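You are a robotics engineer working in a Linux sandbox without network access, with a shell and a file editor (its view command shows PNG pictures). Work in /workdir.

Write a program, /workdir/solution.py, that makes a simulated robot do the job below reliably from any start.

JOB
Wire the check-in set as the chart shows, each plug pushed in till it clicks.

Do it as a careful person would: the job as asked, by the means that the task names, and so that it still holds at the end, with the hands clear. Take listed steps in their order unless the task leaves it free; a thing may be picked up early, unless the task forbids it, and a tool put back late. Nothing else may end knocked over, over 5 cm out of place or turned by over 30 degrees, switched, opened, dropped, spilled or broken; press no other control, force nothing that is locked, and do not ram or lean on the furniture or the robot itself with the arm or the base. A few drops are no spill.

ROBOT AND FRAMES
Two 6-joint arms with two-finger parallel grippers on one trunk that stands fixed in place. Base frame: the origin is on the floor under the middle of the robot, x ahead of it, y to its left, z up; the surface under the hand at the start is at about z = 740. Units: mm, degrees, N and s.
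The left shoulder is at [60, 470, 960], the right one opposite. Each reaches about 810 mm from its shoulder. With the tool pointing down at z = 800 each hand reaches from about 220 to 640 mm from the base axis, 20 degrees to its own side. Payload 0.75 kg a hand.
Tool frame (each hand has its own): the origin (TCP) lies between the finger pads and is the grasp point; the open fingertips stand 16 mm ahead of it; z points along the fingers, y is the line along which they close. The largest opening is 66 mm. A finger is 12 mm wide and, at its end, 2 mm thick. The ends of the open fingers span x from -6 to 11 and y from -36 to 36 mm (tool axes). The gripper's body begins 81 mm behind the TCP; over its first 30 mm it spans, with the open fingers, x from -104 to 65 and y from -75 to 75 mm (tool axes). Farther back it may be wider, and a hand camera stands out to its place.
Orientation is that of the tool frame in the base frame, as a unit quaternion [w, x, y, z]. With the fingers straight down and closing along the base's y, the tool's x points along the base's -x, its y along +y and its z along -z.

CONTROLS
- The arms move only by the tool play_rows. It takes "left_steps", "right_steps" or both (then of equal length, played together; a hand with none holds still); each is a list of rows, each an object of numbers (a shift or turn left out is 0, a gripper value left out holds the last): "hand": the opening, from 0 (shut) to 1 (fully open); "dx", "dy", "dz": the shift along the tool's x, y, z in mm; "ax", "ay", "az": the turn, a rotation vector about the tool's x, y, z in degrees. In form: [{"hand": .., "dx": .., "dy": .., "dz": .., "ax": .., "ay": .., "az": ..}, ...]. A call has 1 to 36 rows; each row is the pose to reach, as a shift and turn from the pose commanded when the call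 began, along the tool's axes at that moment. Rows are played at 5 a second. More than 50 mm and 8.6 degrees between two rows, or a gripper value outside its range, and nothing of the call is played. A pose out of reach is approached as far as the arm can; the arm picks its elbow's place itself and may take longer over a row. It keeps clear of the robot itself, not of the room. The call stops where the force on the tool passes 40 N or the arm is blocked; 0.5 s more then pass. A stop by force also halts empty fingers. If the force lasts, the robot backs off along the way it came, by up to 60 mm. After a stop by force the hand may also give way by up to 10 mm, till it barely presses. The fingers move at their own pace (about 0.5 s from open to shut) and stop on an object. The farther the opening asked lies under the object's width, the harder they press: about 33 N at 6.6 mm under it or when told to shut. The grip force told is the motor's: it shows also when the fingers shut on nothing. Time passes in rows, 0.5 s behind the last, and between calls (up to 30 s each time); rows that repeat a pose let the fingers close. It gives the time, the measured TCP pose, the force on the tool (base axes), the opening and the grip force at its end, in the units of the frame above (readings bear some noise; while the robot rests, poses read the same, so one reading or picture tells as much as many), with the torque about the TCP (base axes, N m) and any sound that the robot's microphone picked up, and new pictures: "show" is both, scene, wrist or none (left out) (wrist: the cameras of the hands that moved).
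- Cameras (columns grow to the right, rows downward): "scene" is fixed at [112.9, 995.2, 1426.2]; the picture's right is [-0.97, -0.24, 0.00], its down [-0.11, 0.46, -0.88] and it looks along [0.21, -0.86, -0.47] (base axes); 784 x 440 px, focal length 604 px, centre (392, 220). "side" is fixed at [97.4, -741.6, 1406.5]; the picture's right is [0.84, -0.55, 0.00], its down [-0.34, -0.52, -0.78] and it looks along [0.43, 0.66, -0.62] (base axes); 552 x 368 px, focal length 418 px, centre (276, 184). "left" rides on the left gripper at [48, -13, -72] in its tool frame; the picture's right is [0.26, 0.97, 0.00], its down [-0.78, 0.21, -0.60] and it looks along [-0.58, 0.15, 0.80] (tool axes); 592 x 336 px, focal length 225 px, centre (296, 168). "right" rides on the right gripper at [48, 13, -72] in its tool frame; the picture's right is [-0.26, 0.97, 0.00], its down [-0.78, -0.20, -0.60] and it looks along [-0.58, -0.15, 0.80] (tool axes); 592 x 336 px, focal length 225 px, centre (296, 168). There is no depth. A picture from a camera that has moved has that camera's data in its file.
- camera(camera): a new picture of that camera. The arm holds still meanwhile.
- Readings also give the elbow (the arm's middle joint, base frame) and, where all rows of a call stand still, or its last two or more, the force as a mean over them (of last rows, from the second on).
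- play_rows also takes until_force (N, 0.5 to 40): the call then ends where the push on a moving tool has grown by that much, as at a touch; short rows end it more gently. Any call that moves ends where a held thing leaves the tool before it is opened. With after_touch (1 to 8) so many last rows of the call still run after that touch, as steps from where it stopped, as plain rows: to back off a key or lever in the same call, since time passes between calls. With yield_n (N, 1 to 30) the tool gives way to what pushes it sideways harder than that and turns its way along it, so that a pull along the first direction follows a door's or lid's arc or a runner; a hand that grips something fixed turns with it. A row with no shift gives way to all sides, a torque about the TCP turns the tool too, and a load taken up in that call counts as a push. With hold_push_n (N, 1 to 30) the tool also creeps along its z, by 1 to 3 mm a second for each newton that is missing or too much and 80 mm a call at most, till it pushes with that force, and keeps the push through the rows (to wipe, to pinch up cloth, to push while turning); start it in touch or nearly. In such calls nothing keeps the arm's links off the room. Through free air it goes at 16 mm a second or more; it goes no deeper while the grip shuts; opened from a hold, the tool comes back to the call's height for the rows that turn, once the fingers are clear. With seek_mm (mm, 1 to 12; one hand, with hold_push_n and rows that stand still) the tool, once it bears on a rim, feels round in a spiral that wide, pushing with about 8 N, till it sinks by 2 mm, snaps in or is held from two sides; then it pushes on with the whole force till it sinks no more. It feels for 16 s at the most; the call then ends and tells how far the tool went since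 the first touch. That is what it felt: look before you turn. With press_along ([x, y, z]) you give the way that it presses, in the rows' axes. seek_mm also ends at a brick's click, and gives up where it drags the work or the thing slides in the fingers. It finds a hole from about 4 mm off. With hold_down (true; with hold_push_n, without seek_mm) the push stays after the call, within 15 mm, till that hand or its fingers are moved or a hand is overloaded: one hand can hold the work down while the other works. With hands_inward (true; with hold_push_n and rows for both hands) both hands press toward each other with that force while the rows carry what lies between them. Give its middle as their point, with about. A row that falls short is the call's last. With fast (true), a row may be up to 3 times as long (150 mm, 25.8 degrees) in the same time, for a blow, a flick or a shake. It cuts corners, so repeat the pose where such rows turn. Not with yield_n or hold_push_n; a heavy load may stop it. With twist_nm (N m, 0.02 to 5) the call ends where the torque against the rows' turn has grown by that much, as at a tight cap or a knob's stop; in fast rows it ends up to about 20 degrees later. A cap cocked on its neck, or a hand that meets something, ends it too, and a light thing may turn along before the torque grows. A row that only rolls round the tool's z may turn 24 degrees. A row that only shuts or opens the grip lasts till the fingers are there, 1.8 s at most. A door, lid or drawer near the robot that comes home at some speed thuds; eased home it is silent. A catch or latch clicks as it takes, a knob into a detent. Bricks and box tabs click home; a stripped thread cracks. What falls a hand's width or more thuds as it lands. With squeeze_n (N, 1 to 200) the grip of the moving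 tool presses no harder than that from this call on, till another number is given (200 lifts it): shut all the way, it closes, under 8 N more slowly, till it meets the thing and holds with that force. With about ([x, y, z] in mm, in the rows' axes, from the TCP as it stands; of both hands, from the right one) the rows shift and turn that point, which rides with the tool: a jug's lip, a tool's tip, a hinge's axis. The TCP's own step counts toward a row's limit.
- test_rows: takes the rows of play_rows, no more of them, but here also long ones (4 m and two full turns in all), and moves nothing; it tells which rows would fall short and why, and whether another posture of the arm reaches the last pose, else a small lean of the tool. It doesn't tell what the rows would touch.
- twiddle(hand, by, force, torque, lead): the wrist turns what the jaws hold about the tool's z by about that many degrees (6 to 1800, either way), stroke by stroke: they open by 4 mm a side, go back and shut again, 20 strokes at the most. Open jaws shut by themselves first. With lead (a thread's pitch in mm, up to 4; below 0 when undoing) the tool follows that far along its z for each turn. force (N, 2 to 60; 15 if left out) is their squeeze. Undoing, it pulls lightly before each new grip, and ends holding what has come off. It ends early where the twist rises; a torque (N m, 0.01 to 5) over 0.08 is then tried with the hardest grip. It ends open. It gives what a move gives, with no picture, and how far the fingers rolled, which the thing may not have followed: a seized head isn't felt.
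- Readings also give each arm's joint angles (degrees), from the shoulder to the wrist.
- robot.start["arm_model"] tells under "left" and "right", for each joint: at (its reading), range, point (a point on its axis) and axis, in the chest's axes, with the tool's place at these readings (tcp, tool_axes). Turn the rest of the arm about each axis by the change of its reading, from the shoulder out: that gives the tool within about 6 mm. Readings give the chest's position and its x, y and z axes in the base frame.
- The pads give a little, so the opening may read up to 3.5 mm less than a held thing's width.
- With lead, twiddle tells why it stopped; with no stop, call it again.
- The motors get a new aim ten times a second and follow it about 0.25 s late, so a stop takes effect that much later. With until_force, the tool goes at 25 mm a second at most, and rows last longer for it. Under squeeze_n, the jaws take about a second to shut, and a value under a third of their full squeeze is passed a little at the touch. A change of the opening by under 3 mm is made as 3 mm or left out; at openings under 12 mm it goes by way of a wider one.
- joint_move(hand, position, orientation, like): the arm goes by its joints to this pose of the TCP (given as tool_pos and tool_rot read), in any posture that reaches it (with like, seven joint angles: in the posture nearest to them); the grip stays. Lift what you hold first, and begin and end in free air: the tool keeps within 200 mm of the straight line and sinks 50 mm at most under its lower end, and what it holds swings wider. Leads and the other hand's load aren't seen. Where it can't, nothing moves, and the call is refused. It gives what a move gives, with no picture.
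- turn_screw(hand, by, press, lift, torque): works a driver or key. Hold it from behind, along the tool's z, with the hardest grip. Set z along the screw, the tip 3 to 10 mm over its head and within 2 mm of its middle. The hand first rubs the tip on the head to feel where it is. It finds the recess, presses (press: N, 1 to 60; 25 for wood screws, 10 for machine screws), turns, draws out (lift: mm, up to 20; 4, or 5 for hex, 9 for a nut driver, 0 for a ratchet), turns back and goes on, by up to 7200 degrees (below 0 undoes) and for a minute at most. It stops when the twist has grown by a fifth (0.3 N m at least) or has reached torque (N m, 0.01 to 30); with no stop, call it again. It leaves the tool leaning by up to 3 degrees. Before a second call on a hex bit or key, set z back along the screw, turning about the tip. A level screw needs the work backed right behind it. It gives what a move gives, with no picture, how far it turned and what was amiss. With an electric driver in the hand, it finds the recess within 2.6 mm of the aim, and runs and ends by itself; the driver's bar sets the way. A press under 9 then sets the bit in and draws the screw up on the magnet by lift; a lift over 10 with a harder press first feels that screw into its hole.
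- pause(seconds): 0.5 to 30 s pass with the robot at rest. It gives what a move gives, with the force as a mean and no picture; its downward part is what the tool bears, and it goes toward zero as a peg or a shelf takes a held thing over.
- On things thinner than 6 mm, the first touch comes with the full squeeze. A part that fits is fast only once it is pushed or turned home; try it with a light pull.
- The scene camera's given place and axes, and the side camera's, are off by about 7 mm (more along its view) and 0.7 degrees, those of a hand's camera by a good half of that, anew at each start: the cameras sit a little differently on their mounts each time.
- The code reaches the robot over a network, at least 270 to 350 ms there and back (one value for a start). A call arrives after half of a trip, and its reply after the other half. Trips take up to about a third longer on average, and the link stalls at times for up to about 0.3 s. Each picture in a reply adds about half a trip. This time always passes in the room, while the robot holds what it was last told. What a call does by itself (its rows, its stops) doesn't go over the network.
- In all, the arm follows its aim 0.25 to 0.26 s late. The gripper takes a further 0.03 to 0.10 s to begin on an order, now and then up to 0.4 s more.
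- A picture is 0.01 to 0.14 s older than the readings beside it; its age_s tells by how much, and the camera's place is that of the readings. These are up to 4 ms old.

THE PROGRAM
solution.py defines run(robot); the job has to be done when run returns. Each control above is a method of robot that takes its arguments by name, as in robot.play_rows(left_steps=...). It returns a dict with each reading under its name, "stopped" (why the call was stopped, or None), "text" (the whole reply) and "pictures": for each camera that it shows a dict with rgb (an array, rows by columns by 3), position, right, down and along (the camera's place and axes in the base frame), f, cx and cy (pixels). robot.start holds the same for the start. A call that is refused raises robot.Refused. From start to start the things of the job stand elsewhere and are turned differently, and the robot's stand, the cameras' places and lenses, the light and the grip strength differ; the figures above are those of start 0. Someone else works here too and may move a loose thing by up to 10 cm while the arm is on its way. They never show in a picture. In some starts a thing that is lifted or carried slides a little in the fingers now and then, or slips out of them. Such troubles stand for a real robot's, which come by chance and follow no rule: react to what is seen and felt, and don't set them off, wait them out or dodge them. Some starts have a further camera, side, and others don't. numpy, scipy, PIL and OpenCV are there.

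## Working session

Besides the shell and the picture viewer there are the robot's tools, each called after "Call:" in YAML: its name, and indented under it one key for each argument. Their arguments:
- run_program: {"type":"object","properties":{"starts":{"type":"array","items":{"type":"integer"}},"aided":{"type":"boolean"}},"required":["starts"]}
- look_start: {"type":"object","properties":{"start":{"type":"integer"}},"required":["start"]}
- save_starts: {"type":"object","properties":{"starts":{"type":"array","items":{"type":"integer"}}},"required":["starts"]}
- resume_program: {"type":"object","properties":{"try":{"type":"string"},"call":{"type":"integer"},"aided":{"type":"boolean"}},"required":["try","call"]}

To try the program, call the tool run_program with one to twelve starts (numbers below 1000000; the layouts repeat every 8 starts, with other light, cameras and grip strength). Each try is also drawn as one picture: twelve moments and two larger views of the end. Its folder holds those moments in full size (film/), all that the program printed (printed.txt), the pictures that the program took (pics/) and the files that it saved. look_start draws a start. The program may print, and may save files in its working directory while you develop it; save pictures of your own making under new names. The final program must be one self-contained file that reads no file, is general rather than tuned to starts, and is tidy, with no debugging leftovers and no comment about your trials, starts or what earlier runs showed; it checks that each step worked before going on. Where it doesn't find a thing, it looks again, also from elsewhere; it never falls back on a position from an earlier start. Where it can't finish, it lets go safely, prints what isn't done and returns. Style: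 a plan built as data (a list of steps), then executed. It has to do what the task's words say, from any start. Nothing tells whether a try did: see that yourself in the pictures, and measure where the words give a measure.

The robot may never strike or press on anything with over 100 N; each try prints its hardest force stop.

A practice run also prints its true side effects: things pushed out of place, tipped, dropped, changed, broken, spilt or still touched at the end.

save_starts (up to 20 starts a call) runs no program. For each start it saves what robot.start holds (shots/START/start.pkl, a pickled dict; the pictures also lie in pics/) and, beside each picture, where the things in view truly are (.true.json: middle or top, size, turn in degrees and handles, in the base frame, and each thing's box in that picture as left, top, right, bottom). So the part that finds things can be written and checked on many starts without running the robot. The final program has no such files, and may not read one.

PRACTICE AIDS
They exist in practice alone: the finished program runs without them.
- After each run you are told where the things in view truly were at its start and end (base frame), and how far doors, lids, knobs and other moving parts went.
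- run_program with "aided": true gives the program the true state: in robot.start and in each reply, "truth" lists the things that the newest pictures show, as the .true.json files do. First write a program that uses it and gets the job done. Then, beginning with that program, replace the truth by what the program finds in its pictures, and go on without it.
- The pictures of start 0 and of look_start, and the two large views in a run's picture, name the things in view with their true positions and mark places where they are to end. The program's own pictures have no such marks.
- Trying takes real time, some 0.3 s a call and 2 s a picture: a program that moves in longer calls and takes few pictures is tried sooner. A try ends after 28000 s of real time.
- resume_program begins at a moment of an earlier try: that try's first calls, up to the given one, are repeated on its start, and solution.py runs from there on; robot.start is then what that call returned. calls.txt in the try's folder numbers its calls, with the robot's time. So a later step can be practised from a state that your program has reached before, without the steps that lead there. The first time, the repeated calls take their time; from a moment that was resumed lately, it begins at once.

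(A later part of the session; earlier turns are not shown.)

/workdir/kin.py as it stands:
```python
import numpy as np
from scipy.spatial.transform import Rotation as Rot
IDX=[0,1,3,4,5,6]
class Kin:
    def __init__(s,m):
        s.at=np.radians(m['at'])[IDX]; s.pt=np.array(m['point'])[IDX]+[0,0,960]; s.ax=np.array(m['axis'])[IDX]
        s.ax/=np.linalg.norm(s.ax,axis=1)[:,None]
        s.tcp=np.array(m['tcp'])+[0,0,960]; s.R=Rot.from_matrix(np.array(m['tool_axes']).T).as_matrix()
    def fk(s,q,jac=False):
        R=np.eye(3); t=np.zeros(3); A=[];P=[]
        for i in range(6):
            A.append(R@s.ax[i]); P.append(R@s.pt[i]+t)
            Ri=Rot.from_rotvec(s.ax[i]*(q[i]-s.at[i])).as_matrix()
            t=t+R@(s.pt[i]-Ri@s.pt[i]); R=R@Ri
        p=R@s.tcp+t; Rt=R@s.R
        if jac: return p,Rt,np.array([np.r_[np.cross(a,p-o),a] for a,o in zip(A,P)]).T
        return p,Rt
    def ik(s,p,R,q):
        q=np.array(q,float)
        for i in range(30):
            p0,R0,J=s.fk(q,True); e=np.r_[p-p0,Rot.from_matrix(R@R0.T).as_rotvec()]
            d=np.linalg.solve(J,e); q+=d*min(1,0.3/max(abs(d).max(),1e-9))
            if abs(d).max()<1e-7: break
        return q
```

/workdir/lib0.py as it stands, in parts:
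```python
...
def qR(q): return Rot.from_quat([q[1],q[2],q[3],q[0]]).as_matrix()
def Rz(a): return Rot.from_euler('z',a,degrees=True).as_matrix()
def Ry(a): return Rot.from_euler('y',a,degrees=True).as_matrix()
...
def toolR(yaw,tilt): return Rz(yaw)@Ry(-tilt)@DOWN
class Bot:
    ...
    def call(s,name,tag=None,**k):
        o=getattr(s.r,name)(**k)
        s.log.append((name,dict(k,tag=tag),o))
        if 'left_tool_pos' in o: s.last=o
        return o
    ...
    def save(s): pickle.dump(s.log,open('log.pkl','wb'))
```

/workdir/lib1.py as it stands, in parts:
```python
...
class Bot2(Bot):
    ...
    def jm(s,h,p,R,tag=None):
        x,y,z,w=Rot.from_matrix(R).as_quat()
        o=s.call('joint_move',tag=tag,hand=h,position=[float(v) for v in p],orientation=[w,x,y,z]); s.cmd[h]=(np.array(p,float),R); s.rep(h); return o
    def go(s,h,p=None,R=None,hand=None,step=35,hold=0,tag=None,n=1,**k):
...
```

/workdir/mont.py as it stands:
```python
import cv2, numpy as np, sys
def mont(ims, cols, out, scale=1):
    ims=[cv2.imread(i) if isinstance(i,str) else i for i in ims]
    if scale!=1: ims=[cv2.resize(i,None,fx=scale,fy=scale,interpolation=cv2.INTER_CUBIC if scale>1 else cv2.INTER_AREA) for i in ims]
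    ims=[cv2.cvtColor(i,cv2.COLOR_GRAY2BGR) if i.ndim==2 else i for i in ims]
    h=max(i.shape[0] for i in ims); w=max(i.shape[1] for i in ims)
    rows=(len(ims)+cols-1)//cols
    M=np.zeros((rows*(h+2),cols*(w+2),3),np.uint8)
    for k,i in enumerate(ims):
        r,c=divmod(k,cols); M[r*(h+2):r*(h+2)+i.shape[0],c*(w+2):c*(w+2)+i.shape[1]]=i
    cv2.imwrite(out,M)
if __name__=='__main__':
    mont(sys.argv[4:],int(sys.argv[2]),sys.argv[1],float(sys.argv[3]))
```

```bash
cd /workdir; cat > plot.py <<'E'
import cv2, numpy as np
COL=[(200,0,0),(0,0,220),(0,150,0),(0,140,255),(160,0,160),(120,120,0),(0,0,0),(128,128,128)]
def plot(series,title='',W=600,H=260,dots=True,lines=True):
    im=np.full((H,W,3),255,np.uint8)
    series=[(np.arange(len(s)),np.array(s)) if not isinstance(s,tuple) else (np.array(s[0]),np.array(s[1])) for s in series]
    X=np.concatenate([s[0] for s in series]);Y=np.concatenate([s[1] for s in series])
    x0,x1,y0,y1=X.min(),X.max()+1e-9,Y.min(),Y.max()+1e-9
    fx=lambda x:(45+(x-x0)/(x1-x0)*(W-55)); fy=lambda y:(H-20-(y-y0)/(y1-y0)*(H-40))
    def ticks(a,b):
        s=10**np.floor(np.log10((b-a)/4)); s*=5 if (b-a)/s>25 else 2 if (b-a)/s>10 else 1
        return np.arange(np.ceil(a/s)*s,b,s)
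    for t in ticks(x0,x1): cv2.line(im,(int(fx(t)),20),(int(fx(t)),H-20),(225,)*3); cv2.putText(im,f'{t:.4g}',(int(fx(t))-10,H-5),0,.35,(0,0,0))
    for t in ticks(y0,y1): cv2.line(im,(45,int(fy(t))),(W-10,int(fy(t))),(225,)*3); cv2.putText(im,f'{round(t,6):.4g}',(2,int(fy(t))+4),0,.35,(0,0,0))
    for k,(x,y) in enumerate(series):
        P=np.c_[fx(x),fy(y)].round().astype(np.int32)
        if lines: cv2.polylines(im,[P],False,COL[k%8],1,cv2.LINE_AA)
        if dots:
            for p in P: cv2.circle(im,tuple(map(int,p)),2,COL[k%8],-1)
    cv2.putText(im,title,(50,14),0,.45,(0,0,0))
    return im
E
python3 - <<'E'
import pickle
from lib0 import *
from kin import *
from plot import plot
from mont import mont
ims=[]
D=[]
for s in (1,9):
    L=pickle.load(open(f'runs/003_start{s}/log.pkl','rb')); h='left'
    K=Kin(L[0][2]['arm_model'][h]); Q=[];C=[]
    for n,k,o in L[2:]:
        q=np.radians(o[h+'_joint angles'])[IDX]
        Q.append(np.degrees(K.ik(np.array(o[h+'_tool_pos']),qR(o[h+'_tool_rot']),q))); C.append(np.degrees(K.ik(*k['cmd'],q)))
    D.append((np.array(Q),np.array(C)))
for j in range(6):
    for Q,C in D: ims.append(plot([C[:,j],Q[:,j]],f'j{j} blue cmd, red read',W=800,H=190))
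mont(ims,2,'v/a.png')
E
```

```text
(no output)
```

View /workdir/v/a.png

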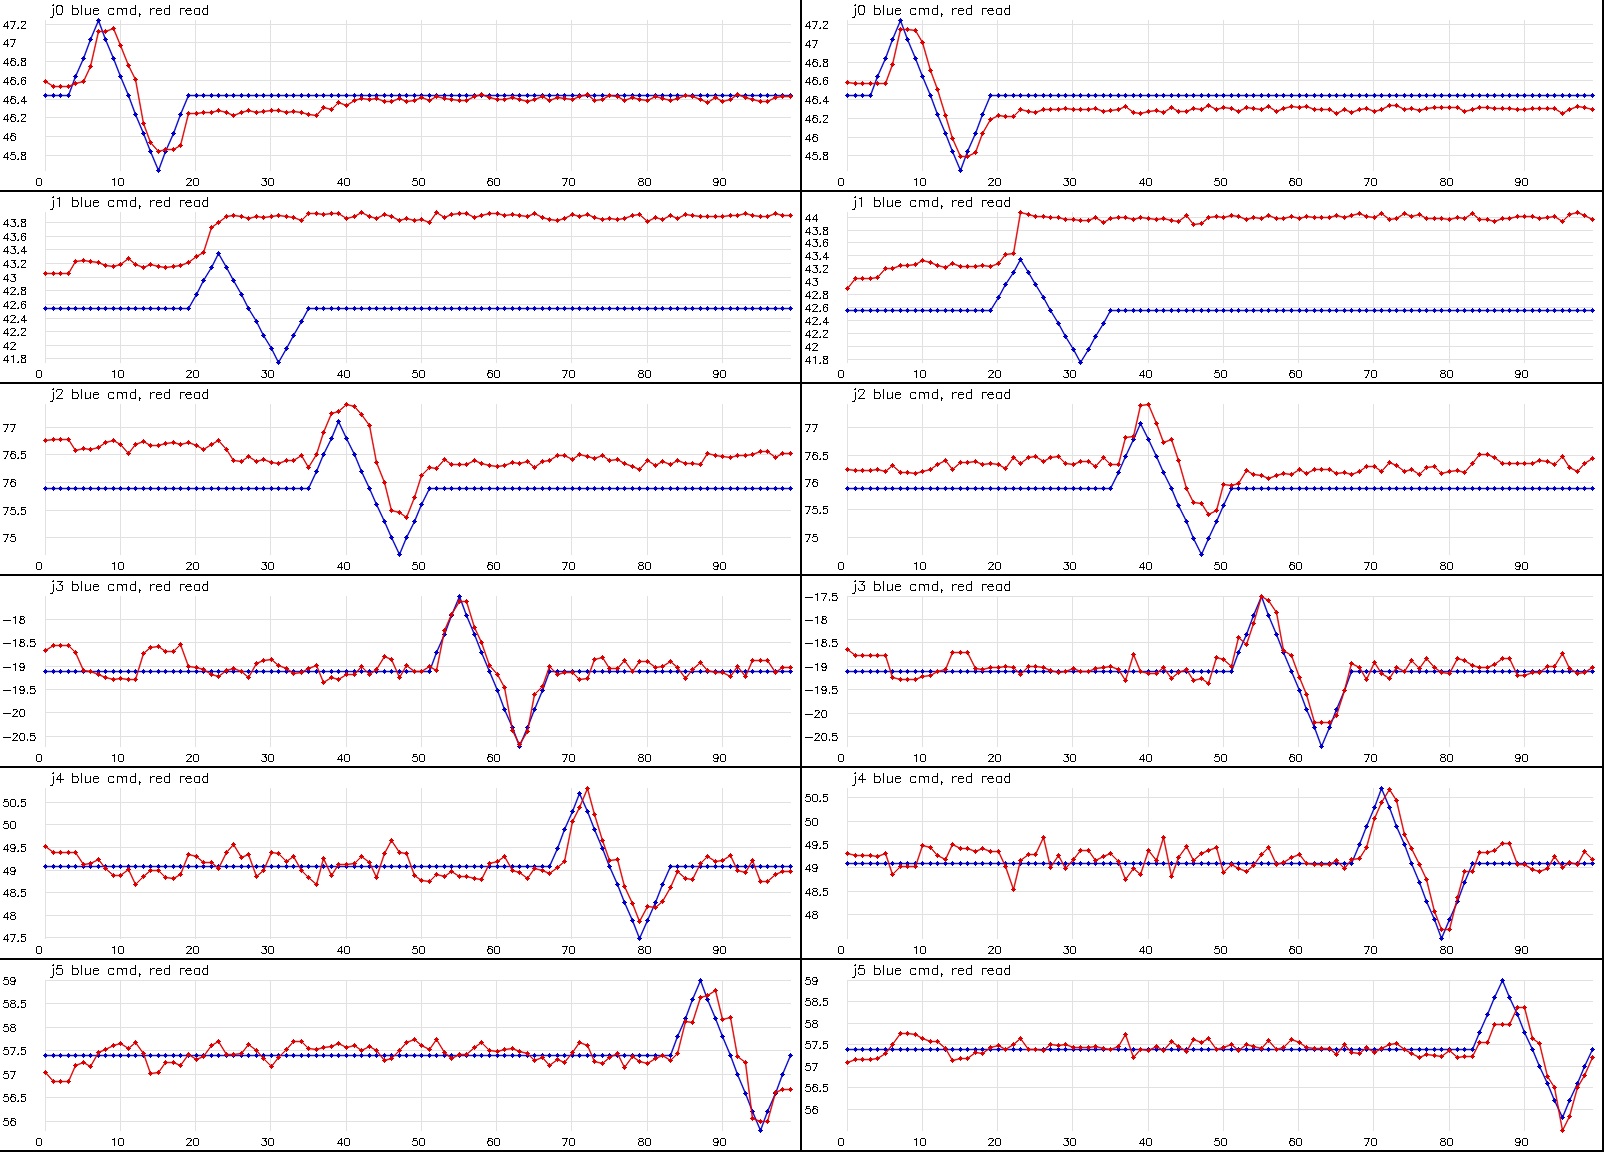

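```bash
cd /workdir; cat lib0.py kin.py lib1.py > solution.py; cat >> solution.py <<'E'
def run(robot):
    b=Bot2(robot); b.rep=lambda h: b.log[-1][1].update(cmd=b.cmd[h],h=h)
    try:
        b.jm('right',[300,-330,1000],toolR(0,0))
        b.jm('left',[400,0,1000],toolR(0,40)); o=b.go('left',show='both')
        ch=[t for t in o['truth'] if 'chart' in t['name']][0]; print(ch)
        yaw=ch['yaw']+90; R=Rz(yaw); O=np.array(ch['centre'])-R@[262,0,193]
        for h,sg in (('left',1),('right',-1)):
            b.jm(h,[330,sg*200,900],toolR(0,0))
            for op in (1,.7,.45,.3,.21,0): b.go(h,hand=op,hold=3,show='wrist',tag='fing')
            b.go(h,hand=1)
            for x,y,z,a,t in [(-150,250,200,0,20),(-150,120,200,0,20),(-150,0,200,-10,20),(-150,0,200,-10,45),(-150,-60,120,-20,35),(-110,40,90,-10,35),(-110,140,90,0,35),(-110,240,90,0,35),
                              (-50,300,70,-10,35),(-45,260,70,0,35),(-45,210,70,0,35),(-45,165,70,0,35),(-45,110,70,0,35),(-45,60,70,0,35),(-45,15,70,0,35),(-50,-30,70,-15,35)]:
                b.jm(h,O+R@[x,sg*y,z],toolR(yaw+sg*a,t)); b.go(h,show='wrist',tag='view')
            b.jm(h,[300,sg*330,1000],toolR(0,0))
        b.call('camera',camera='scene')
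    finally: b.save()
E
```

```text
(no output)
```

Call:
run_program:
  starts: [1,3,8]
  aided: true

```text
start 1: the program ran to its end; ended at 128 s after 86 calls; force stops 0; side effects: none; picture: runs/004_start1/film.png
truly, at the start (base frame, mm): blue lead middle [286.0, 25.0, 743.0]; blue plug middle [404.0, 85.0, 747.0], turned -83.0 degrees; blue plug middle [415.0, -5.0, 747.0], turned -83.0 degrees; red lead middle [357.0, 224.0, 743.0]; red plug middle [470.0, 293.0, 747.0], turned -79.0 degrees; red plug middle [488.0, 204.0, 747.0], turned -79.0 degrees; yellow lead middle [310.0, -289.0, 743.0]; yellow plug middle [420.0, -214.0, 747.0], turned -76.0 degrees; yellow plug middle [442.0, -302.0, 747.0], turned -76.0 degrees; green lead middle [339.0, -98.0, 743.0]; green plug middle [471.0, -86.0, 747.0], turned -105.0 degrees; green plug middle [448.0, -173.0, 747.0], turned -105.0 degrees
truly, at the end (base frame, mm): blue lead middle [286.0, 25.0, 743.0]; blue plug middle [404.0, 85.0, 747.0], turned -83.0 degrees; blue plug middle [415.0, -5.0, 747.0], turned -83.0 degrees; red lead middle [357.0, 224.0, 743.0]; red plug middle [470.0, 293.0, 747.0], turned -79.0 degrees; red plug middle [488.0, 204.0, 747.0], turned -79.0 degrees; yellow lead middle [310.0, -289.0, 743.0]; yellow plug middle [420.0, -214.0, 747.0], turned -76.0 degrees; yellow plug middle [442.0, -302.0, 747.0], turned -76.0 degrees; green lead middle [339.0, -98.0, 743.0]; green plug middle [471.0, -86.0, 747.0], turned -105.0 degrees; green plug middle [448.0, -173.0, 747.0], turned -105.0 degrees
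{'name': 'wiring chart', 'centre': [797.0, -12.0, 933.0], 'size': [420.0, 193.0, 265.0], 'yaw': -92.0, 'tilt': 0, 'foot_top_z': [800.0, 1066.0]}

start 3: the program ran to its end; ended at 127 s after 86 calls; force stops 0; side effects: none; picture: runs/004_start3/film.png
truly, at the start (base frame, mm): blue lead middle [328.0, 77.0, 742.0]; blue plug middle [456.0, 110.0, 746.0], turned -95.0 degrees; blue plug middle [448.0, 20.0, 746.0], turned -95.0 degrees; red lead middle [268.0, 194.0, 742.0]; red plug middle [386.0, 255.0, 746.0], turned -83.0 degrees; red plug middle [398.0, 166.0, 746.0], turned -83.0 degrees; yellow lead middle [280.0, -153.0, 745.0]; yellow plug middle [410.0, -228.0, 746.0], turned -132.0 degrees; yellow plug middle [300.0, -276.0, 746.0], turned -145.0 degrees; green lead middle [281.0, -133.0, 743.0]; green plug middle [390.0, -66.0, 746.0], turned -81.0 degrees; green plug middle [417.0, -152.0, 746.0], turned -84.0 degrees
truly, at the end (base frame, mm): blue lead middle [328.0, 77.0, 742.0]; blue plug middle [456.0, 110.0, 746.0], turned -95.0 degrees; blue plug middle [448.0, 20.0, 746.0], turned -95.0 degrees; red lead middle [268.0, 194.0, 742.0]; red plug middle [386.0, 255.0, 746.0], turned -83.0 degrees; red plug middle [398.0, 166.0, 746.0], turned -83.0 degrees; yellow lead middle [280.0, -153.0, 745.0]; yellow plug middle [410.0, -228.0, 746.0], turned -132.0 degrees; yellow plug middle [300.0, -276.0, 746.0], turned -145.0 degrees; green lead middle [281.0, -133.0, 743.0]; green plug middle [390.0, -66.0, 746.0], turned -81.0 degrees; green plug middle [417.0, -152.0, 746.0], turned -84.0 degrees
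{'name': 'wiring chart', 'centre': [803.0, -90.0, 932.0], 'size': [420.0, 193.0, 265.0], 'yaw': -97.0, 'tilt': 0, 'foot_top_z': [799.0, 1064.0]}

start 8: the program crashed; ended at 25 s after 16 calls; force stops 0; side effects: none; picture: runs/004_start8/film.png
truly, at the start (base frame, mm): blue lead middle [345.0, 101.0, 747.0]; blue plug middle [476.0, 86.0, 751.0], turned -116.0 degrees; blue plug middle [437.0, 5.0, 751.0], turned -116.0 degrees; red lead middle [356.0, 282.0, 747.0]; red plug middle [478.0, 232.0, 751.0], turned -132.0 degrees; red plug middle [418.0, 165.0, 751.0], turned -132.0 degrees; yellow lead middle [310.0, -294.0, 749.0]; yellow plug middle [432.0, -347.0, 751.0], turned -135.0 degrees; yellow plug middle [368.0, -411.0, 751.0], turned -132.0 degrees; green lead middle [310.0, -273.0, 749.0]; green plug middle [400.0, -176.0, 751.0], turned -64.0 degrees; green plug middle [441.0, -257.0, 751.0], turned -63.0 degrees; wiring chart middle [790.0, -160.0, 936.0], turned -101.0 degrees
truly, at the end (base frame, mm): blue lead middle [345.0, 101.0, 747.0]; blue plug middle [476.0, 86.0, 751.0], turned -116.0 degrees; blue plug middle [437.0, 5.0, 751.0], turned -116.0 degrees; red lead middle [356.0, 282.0, 747.0]; red plug middle [478.0, 232.0, 751.0], turned -132.0 degrees; red plug middle [418.0, 165.0, 751.0], turned -132.0 degrees; yellow lead middle [310.0, -294.0, 749.0]; yellow plug middle [432.0, -347.0, 751.0], turned -135.0 degrees; yellow plug middle [368.0, -411.0, 751.0], turned -132.0 degrees; green lead middle [310.0, -273.0, 749.0]; green plug middle [400.0, -176.0, 751.0], turned -64.0 degrees; green plug middle [441.0, -257.0, 751.0], turned -63.0 degrees; wiring chart middle [790.0, -160.0, 936.0],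 turned -101.0 degrees
{'name': 'wiring chart', 'centre': [790.0, -160.0, 936.0], 'size': [420.0, 193.0, 265.0], 'yaw': -101.0, 'tilt': 0, 'foot_top_z': [804.0, 1069.0]}
Traceback (most recent call last):
  File "solution.py", line 94, in run
    b.jm(h,O+R@[x,sg*y,z],toolR(yaw+sg*a,t)); b.go(h,show='wrist',tag='view')
    ~~~~^^^^^^^^^^^^^^^^^^^^^^^^^^^^^^^^^^^^
  File "solution.py", line 69, in jm
    o=s.call('joint_move',tag=tag,hand=h,position=[float(v) for v in p],orientation=[w,x,y,z]); s.cmd[h]=(np.array(p,float),R); s.rep(h); return o
  File "solution.py", line 13, in call
    o=getattr(s.r,name)(**k)
Refused: it found no way there; nothing moved
```

```bash
cd /workdir; cat > ba.py <<'E'
import pickle,sys,cv2,numpy as np
from scipy.spatial.transform import Rotation as Rot
from scipy.optimize import least_squares
import scipy.sparse as sp, scipy.sparse.linalg as spl
np.set_printoptions(suppress=True,linewidth=200,precision=2)
run=sys.argv[1]
L=pickle.load(open(run+'/log.pkl','rb'))
V=[(k['h'],o['pictures'][k['h']],o) for n,k,o in L if k and k.get('tag')=='view']
M={}
for h in ('left','right'):
    g=np.array([cv2.cvtColor(p['rgb'],cv2.COLOR_RGB2GRAY) for hh,p,o in V if hh==h])
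    m=(np.percentile(g,85,axis=0)>75).astype(np.uint8); M[h]=cv2.erode(m,np.ones((13,13),np.uint8))
sift=cv2.SIFT_create(contrastThreshold=0.03,enable_precise_upscale=True)
F=[]
for h,p,o in V:
    g=cv2.cvtColor(p['rgb'],cv2.COLOR_RGB2GRAY)
    k,d=sift.detectAndCompute(g,M[h]); F.append((np.array([x.pt for x in k])+0.5,d))
R0=np.array([Rot.from_matrix(np.c_[p['right'],p['down'],p['along']]).as_matrix() for h,p,o in V]); C0=np.array([p['position'] for h,p,o in V])
Kc=np.array([[225,0,296],[0,225,168],[0,0,1.]])
par={}
def find(a):
    while par.setdefault(a,a)!=a: a=par[a]
    return a
bf=cv2.BFMatcher()
for i in range(len(V)):
    for j in range(i):
        if np.linalg.norm(C0[i]-C0[j])>300: continue
        m=[a for a,b in bf.knnMatch(F[i][1],F[j][1],k=2) if a.distance<0.75*b.distance]
        if len(m)<10: continue
        a=F[i][0][[x.queryIdx for x in m]]; b=F[j][0][[x.trainIdx for x in m]]
        ra=(np.c_[a,np.ones(len(a))]@np.linalg.inv(Kc).T)@R0[i].T; rb=(np.c_[b,np.ones(len(a))]@np.linalg.inv(Kc).T)@R0[j].T
        n=np.cross(ra,C0[j]-C0[i]); e=abs((n*rb).sum(1))/np.linalg.norm(n,axis=1)/np.linalg.norm(rb,axis=1)
        ok=e<0.15
        if ok.sum()<12: continue
        m=[x for x,o in zip(m,ok) if o]
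        E,inl=cv2.findEssentialMat(a[ok],b[ok],Kc,cv2.RANSAC,0.999,1.5)
        if inl is None or inl.sum()<12: continue
        for x,o in zip(m,inl[:,0]):
            if o: par[find((i,x.queryIdx))]=find((j,x.trainIdx))
T={}
for a in list(par): T.setdefault(find(a),[]).append(a)
T=[t for t in T.values() if len(t)>=3 and len(set(a[0] for a in t))==len(t)]
X=[];obs=[]
for t in T:
    A=np.zeros((3,3));b=np.zeros(3)
    for i,k in t:
        r=R0[i]@np.linalg.inv(Kc)@np.r_[F[i][0][k],1]; r/=np.linalg.norm(r); P=np.eye(3)-np.outer(r,r); A+=P; b+=P@C0[i]
    x=np.linalg.solve(A,b)
    if not(350<x[0]<1100): continue
    e=[]
    for i,k in t:
        c=Kc@R0[i].T@(x-C0[i]); e.append(np.linalg.norm(c[:2]/c[2]-F[i][0][k]) if c[2]>30 else 999)
    if max(e)>30: continue
    for i,k in t: obs.append((i,len(X),*F[i][0][k]))
    X.append(x)
X=np.array(X);obs=np.array(obs);ci=obs[:,0].astype(int);pi=obs[:,1].astype(int);uv=obs[:,2:]
hi=np.array([h=='right' for h,p,o in V]).astype(int)
n=len(V);print(len(X),len(obs),np.bincount(ci))
def unpack(x): return x[:8].reshape(2,4),x[8:8+6*n].reshape(n,6),x[8+6*n:].reshape(-1,3)
def proj(I,c,X):
    R=Rot.from_rotvec(c[:,3:]).as_matrix()@R0[ci]; Y=np.einsum('nji,nj->ni',R,X-C0[ci]-c[:,:3]); y=Y[:,:2]/Y[:,2:]
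    return y*(1+I[:,1:2]*(y**2).sum(1,keepdims=True))*(225+I[:,:1])+[296,168]+I[:,2:]-uv
x=np.r_[np.zeros(8+6*n),X.ravel()]; x0=x.copy()
pw=np.r_[np.tile([1/10,1/.1,1/5,1/5],2),np.tile([1/10]*3+[1/.08]*3,n),np.full(X.size,1/500)]*0.3
for it in range(50):
    I,c,X=unpack(x); a=[I[hi[ci]],c[ci],X[pi]]; r=proj(*a); e=np.linalg.norm(r,axis=1)
    sc=max(0.4,10*0.8**it); w=1/np.sqrt(1+(e/sc)**2)
    rows=[];cols=[];vals=[]
    for b,(base,m) in enumerate([(hi[ci]*4,4),(8+6*ci,6),(8+6*n+3*pi,3)]):
        for k in range(m):
            if b==0 and it<10: continue
            aa=[z.copy() for z in a]; aa[b][:,k]+=1e-5; d=(proj(*aa)-r)/1e-5*w[:,None]
            rows.append(np.arange(r.size)); cols.append(np.repeat(base+k,2)); vals.append(d.ravel())
    J=sp.csr_matrix((np.concatenate(vals),(np.concatenate(rows),np.concatenate(cols))),shape=(r.size,x.size))
    H=J.T@J+sp.diags(pw**2); H=H+sp.diags(H.diagonal()*(1e-3 if it<10 else 1e-7))
    x-=spl.spsolve(H.tocsc(),J.T@(r*w[:,None]).ravel()+pw**2*(x-x0))
I,c,X=unpack(x); print(np.median(e),(e<1).mean()); print(np.array2string(I,precision=4))
for i in range(n):
    R=Rot.from_rotvec(c[i,3:]).as_matrix(); tp=np.array(V[i][2][V[i][0]+'_tool_pos'])
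    print(V[i][0],tp,'cam',c[i,:3],np.degrees(c[i,3:]),'tcp',C0[i]+c[i,:3]+R@(tp-C0[i])-tp,np.median(e[ci==i]).round(2))
good=np.array([np.max(e[pi==k])<1 for k in range(len(X))])
pickle.dump(dict(I=I,C=C0+c[:,:3],R=Rot.from_rotvec(c[:,3:]).as_matrix()@R0,X=X[good],M=M),open(run+'/ba.pkl','wb'))
E
python3 ba.py runs/004_start1; python3 ba.py runs/004_start3 | head -5
```

```text
315 1454 [16 39 84 95 64 90 34 10 14 10 17 24 35 45 87 69 29 48 60 87 50 88 45 40 22 22 22 19 38 45 55 51]
0.16007149971095405 0.9305364511691885
[[-0.2184 -0.0023 -0.1229 -1.2114]
 [-0.3416 -0.0028 -0.3805 -1.0353]]
left [392.  252.6 930.6] cam [-0.7  -0.35 -1.76] [1.95 1.1  1.81] tcp [-2.15  3.62 -2.61] 0.11
left [385.6 126.6 930.6] cam [-1.84  1.22 -0.04] [2.33 0.44 2.03] tcp [-2.75  5.79  0.01] 0.13
left [382.6   6.8 928.1] cam [-3.26  3.31  0.47] [2.22 0.31 2.1 ] tcp [-3.65  7.91  0.19] 0.21
left [385.2   4.6 920.7] cam [1.78 2.4  1.85] [ 0.77 -0.73  2.5 ] tcp [2.07 6.38 2.91] 0.16
left [377.6 -52.5 846.9] cam [-1.04  3.5   1.94] [ 1.52 -0.    2.13] tcp [-0.49  7.36  1.55] 0.14
left [423.4  46.4 809.4] cam [-0.11  2.17  1.69] [ 1.53 -0.3   1.97] tcp [0.09 5.85 2.09] 0.16
left [427.6 144.9 814.6] cam [4.27 2.53 1.39] [ 1.37 -0.83  1.7 ] tcp [4.34 5.69 2.88] 0.19
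left [430.4 242.6 818.5] cam [ 6.37 -0.36  0.82] [ 1.84 -0.97  1.82] tcp [6.51 3.23 2.6 ] 0.08
left [488.7 300.1 802. ] cam [ 2.7  -0.84  0.26] [2.25 0.4  1.77] tcp [ 2.52  3.   -0.37] 0.12
left [493.4 263.5 801.5] cam [ 4.37 -0.6   1.22] [ 2.03 -0.15  1.76] tcp [4.06 3.05 1.88] 0.2
left [491.7 213.4 801.4] cam [3.96 0.14 1.05] [ 1.87 -0.28  1.77] tcp [3.72 3.7  1.87] 0.11
left [490.1 168.7 800.5] cam [2.48 1.37 1.45] [ 1.8  -0.2   1.69] tcp [2.21 4.76 2.14] 0.13
left [489.  113.4 799.2] cam [1.37 2.65 1.45] [ 1.66 -0.19  1.72] tcp [1.08 6.02 2.1 ] 0.14
left [487.8  64.4 798.5] cam [-1.18  0.97  1.54] [ 1.6  -0.13  2.15] tcp [-1.6   4.89  2.09] 0.13
left [486.4  19.3 797.4] cam [-1.98  1.63  1.63] [ 1.47 -0.06  2.24] tcp [-2.48  5.63  2.07] 0.17
left [480.6 -24.7 796. ] cam [-3.61  2.31  1.62] [1.57 0.5  2.07] tcp [-3.64  6.16  0.71] 0.14
right [ 373.8 -247.   930.4] cam [-3.37  1.93 -0.24] [-2.52  1.64 -0.15] tcp [-4.95 -0.62 -1.48] 0.16
right [ 378.3 -122.1  931.1] cam [-1.04 -6.3  -2.72] [-2.2   0.83  0.47] tcp [-1.67 -7.77 -3.11] 0.19
right [384.9  -2.2 928.9] cam [-2.11 -3.87 -2.41] [-2.33  0.6  -0.11] tcp [-2.68 -6.16 -2.93] 0.22
right [386.   -0.8 917.7] cam [ 2.3  -3.02 -1.89] [-2.18 -0.16 -0.73] tcp [ 2.33 -4.84 -1.57] 0.18
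right [382.2  58.1 847.6] cam [ 0.76 -4.   -1.37] [-2.43  0.13 -0.27] tcp [ 0.74 -5.8  -2.05] 0.21
right [420.  -43.3 809.4] cam [ 0.5  -2.48 -1.05] [-2.45  0.19 -0.28] tcp [ 0.38 -4.32 -1.24] 0.15
right [ 416.3 -141.6  814.4] cam [-0.49 -1.57 -0.46] [-2.33  0.2  -0.2 ] tcp [-0.66 -3.18 -0.07] 0.11
right [ 412.5 -240.5  818.9] cam [-0.16  1.75 -0.8 ] [-2.37  0.08 -0.38] tcp [-0.31 -0.13 -0.23] 0.13
right [ 473.2 -300.5  807.5] cam [-0.94  5.13 -2.12] [-3.36 -0.26 -0.91] tcp [-0.83  1.93 -1.61] 0.2
right [ 476.6 -266.   803.2] cam [-1.62  2.06 -1.3 ] [-3.06  0.24 -0.61] tcp [-1.93 -0.55 -0.76] 0.17
right [ 478.6 -215.4  802.4] cam [-2.39  0.05 -0.12] [-2.24  0.62 -0.3 ] tcp [-2.83 -1.66 -0.36] 0.07
right [ 480.2 -171.2  801.7] cam [-2.12 -1.26 -0.02] [-2.11  0.64 -0.19] tcp [-2.54 -2.74 -0.33] 0.1
right [ 482.5 -116.4  800.3] cam [-1.63 -2.22 -0.34] [-2.39  0.61 -0.24] tcp [-2.05 -3.94 -0.52] 0.16
right [484.7 -66.9 799.5] cam [-1.51 -2.29 -0.06] [-2.45  0.62 -0.38] tcp [-1.98 -4.22 -0.22] 0.15
right [486.6 -22.  797.8] cam [-1.19 -2.89 -0.43] [-2.39  0.62 -0.43] tcp [-1.67 -4.87 -0.61] 0.2
right [483.4  23.3 796.5] cam [-1.23 -3.45 -1.18] [-2.56  0.59 -0.33] tcp [-1.55 -5.46 -2.2 ] 0.11
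471 2255 [ 13  60 136 124  93 102  71  33  30  21  32  51  50  97  93  85  58  69 131 139  63 115  59  60  49  39  37  41  52  78  78  96]
0.16366127538262804 0.9188470066518847
[[-0.2438 -0.0004  0.259   0.6675]
 [-0.6185 -0.0006  0.342   0.2896]]
left [418.2 212.1 920.9] cam [2.62 0.58 4.43] [-0.18 -0.77  1.18] tcp [3.19 1.85 5.34] 0.12
```

```bash
cd /workdir; sed -i 's|np.tile(\[1/10,1/.1,1/5,1/5\],2)|np.tile([1e4,1e7,1e4,1e4],2)|' ba.py; python3 ba.py runs/004_start1 >/dev/null; python3 ba.py runs/004_start3 > /dev/null; python3 - <<'E'
import pickle
from lib0 import *
from plot import plot
from mont import mont
ims=[]
for s,c,yaw in ((1,[797,-12,933],-2),(3,[803,-90,932],-97+90)):
    B=pickle.load(open(f'runs/004_start{s}/ba.pkl','rb'))
    R=Rz(yaw);O=np.array(c)-R@[262,0,193]; X=(B['X']-O)@R
    m=(abs(X[:,0])<30)&(X[:,2]>10)
    ims+=[plot([(-X[m,1],X[m,0])],'top',lines=False,W=800),plot([(X[:,0],X[:,2])],'side',lines=False,W=500)]
mont(ims,2,'v/a.png')
E
```

```text
(no output)
```

View /workdir/v/a.png

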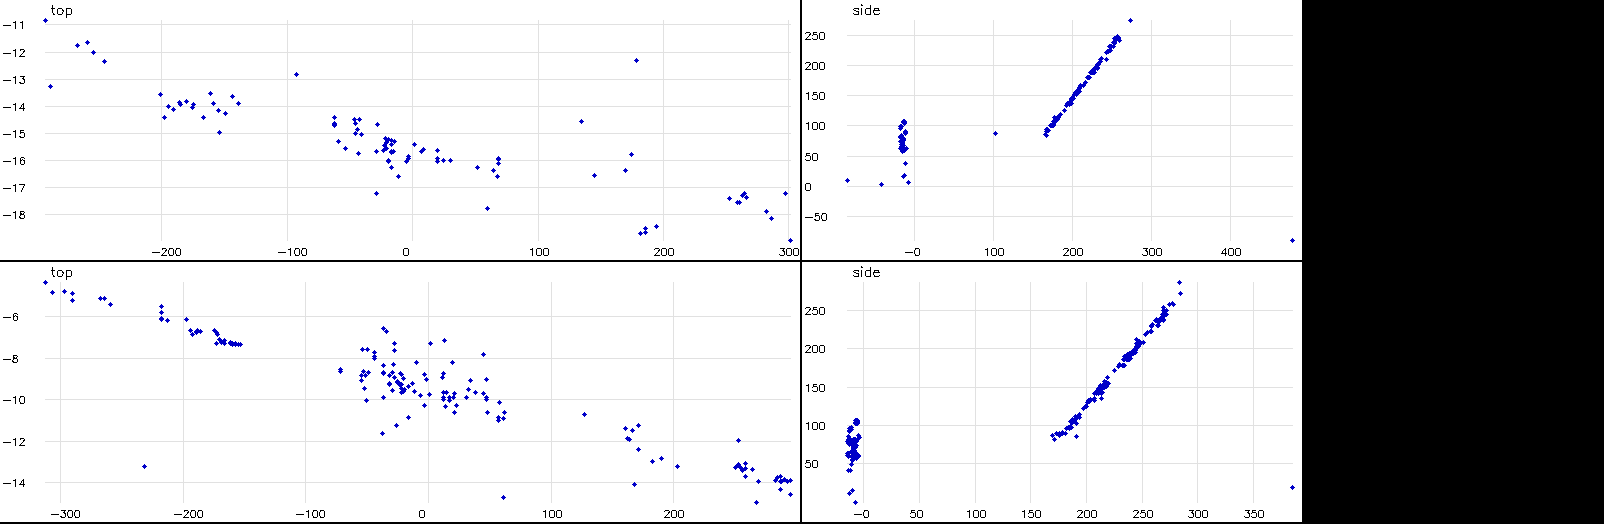

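```bash
cd /workdir; cat > ortho.py <<'E'
import pickle,cv2
from lib0 import *
from mont import mont
from scipy.optimize import least_squares
np.set_printoptions(suppress=True,linewidth=200,precision=2)
def load(s):
    run=f'runs/004_start{s}'
    B=pickle.load(open(run+'/ba.pkl','rb')); L=pickle.load(open(run+'/log.pkl','rb'))
    V=[(k['h'],o['pictures'][k['h']],o) for n,k,o in L if k and k.get('tag')=='view']
    c,yaw={1:([797,-12,933],-2),3:([803,-90,932],-7)}[s]
    R=Rz(yaw);O=np.array(c)-R@[262,0,193]; X=(B['X']-O)@R
    m=(abs(X[:,0])<30)&(X[:,2]>10); P=X[m]
    f=least_squares(lambda a:P[:,0]-a[0]-a[1]*P[:,1]-a[2]*P[:,2],[0,0,0],loss='cauchy',f_scale=.5).x; print(f)
    O=O+R@[f[0],0,0]; R=R@Rz(-np.degrees(f[1]))@Ry(np.degrees(f[2]))
    return [dict(rgb=p['rgb'],C=(B['C'][i]-O)@R,R=R.T@B['R'][i],M=B['M'][h],h=h,o=o) for i,(h,p,o) in enumerate(V)],(B['X']-O)@R
def warp(v,G,img=None):
    Y=(G-v['C'])@v['R']; z=np.maximum(Y[...,2],1e-3)
    u=(Y[...,0]/z*225+295.5).astype(np.float32); w=(Y[...,1]/z*225+167.5).astype(np.float32)
    return cv2.remap(v['rgb'] if img is None else img,u,w,cv2.INTER_CUBIC),cv2.remap(v['M'],u,w,cv2.INTER_NEAREST)*(Y[...,2]>1),np.linalg.norm(Y,axis=-1)
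def mosaic(V,G,pw=4):
    S=0;W=1e-20
    for v in V:
        im,m,d=warp(v,G); w=m/d**pw; S=S+im*w[...,None]; W=W+w
    return (S/W[...,None]).astype(np.uint8)
if __name__=='__main__':
    ims=[]
    for s in (1,3):
        V,X=load(s)
        y,z=np.meshgrid(np.arange(400,-400,-.4),np.arange(130,-10,-.4)); G=np.stack([0*y,y,z],-1)
        ims.append(mosaic(V,G)[...,::-1])
    y,x=np.meshgrid(np.arange(400,-400,-.4),np.arange(150,-150,-.4)); G=np.stack([x,y,0*x+10],-1)
    ims.append(mosaic([v for v in V if v['C'][2]>200],G)[...,::-1])
    mont(ims,1,'v/a.png')
E
python3 ortho.py
```

```text
[-15.37   0.01  -0.  ]
[-9.53  0.02  0.  ]
```

View /workdir/v/a.png

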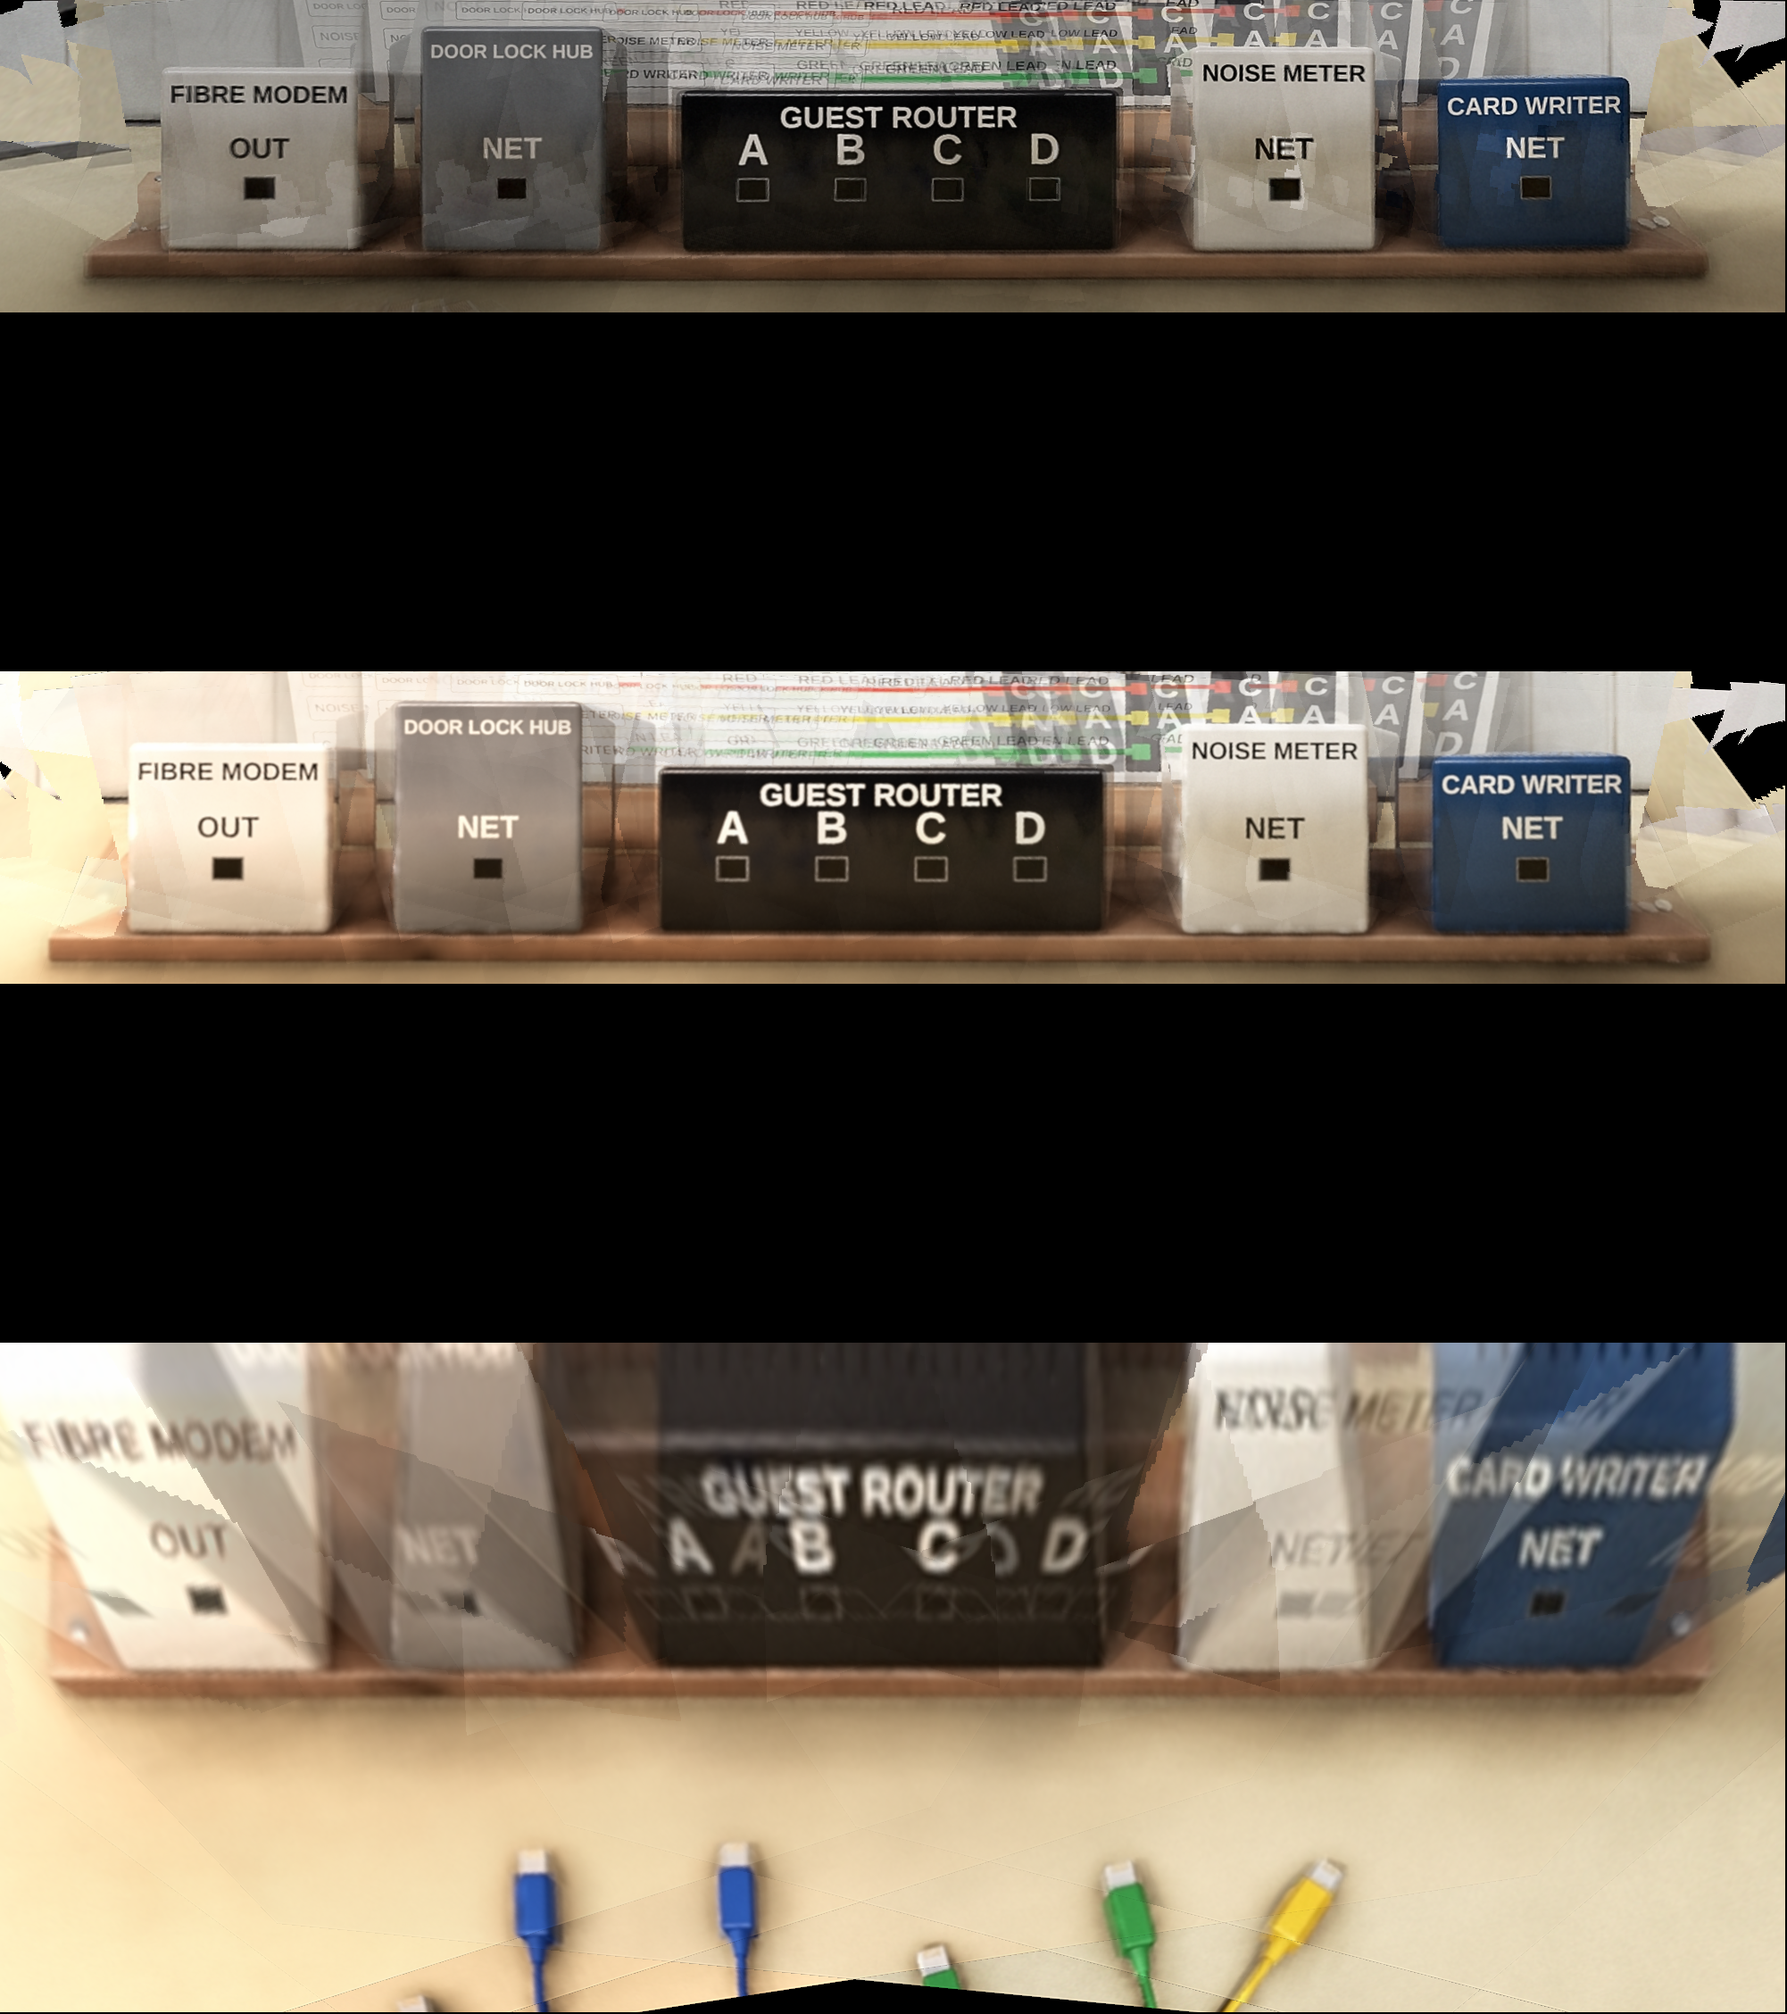

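```bash
cd /workdir; fc-list 2>/dev/null | head -5; find /usr/share/fonts -name '*.ttf' 2>/dev/null | head; python3 - <<'E'
from ortho import *
ims=[]
for s in (1,3):
    V,X=load(s)
    P=X[(X[:,0]>150)&(X[:,0]<330)&(X[:,2]>70)]
    f=least_squares(lambda a:P[:,0]-a[0]-a[1]*P[:,1]-a[2]*P[:,2],[120,0,.57],loss='cauchy',f_scale=1).x; print(f,np.degrees(np.arctan(f[2])))
    y,t=np.meshgrid(np.arange(230,-230,-.5),np.arange(320,-20,-.5)); z=60+t/np.hypot(1,f[2]); G=np.stack([f[0]+f[1]*y+f[2]*z,y,z],-1)
    im=mosaic(V,G); ims.append(im[...,::-1]); cv2.imwrite(f'v/chart{s}.png',im[...,::-1])
mont(ims,2,'v/a.png')
V,X=load(1)
ims=[]
for v in V:
    r=v['rgb'].astype(int); m=((r[...,0]>2.2*r[...,1])&(r[...,0]>70)|(r[...,1]>2*r[...,0])&(r[...,1]>60)).astype(np.uint8); m[170:]=0
    d=cv2.distanceTransform(m,cv2.DIST_L2,3); j,i=np.unravel_index(d.argmax(),d.shape)
    if d.max()>11 and j>30 and 50<i<540: ims.append(v['rgb'][max(0,j-55):max(0,j-55)+110,max(0,i-60):i+60,::-1])
mont(ims[:8],4,'v/b.png',3.5)
E
```

```text
[-15.37   0.01  -0.  ]
[130.27   0.     0.58] 30.143064286982206
[-9.53  0.02  0.  ]
[135.99  -0.     0.58] 30.308893990919156
[-15.37   0.01  -0.  ]
```

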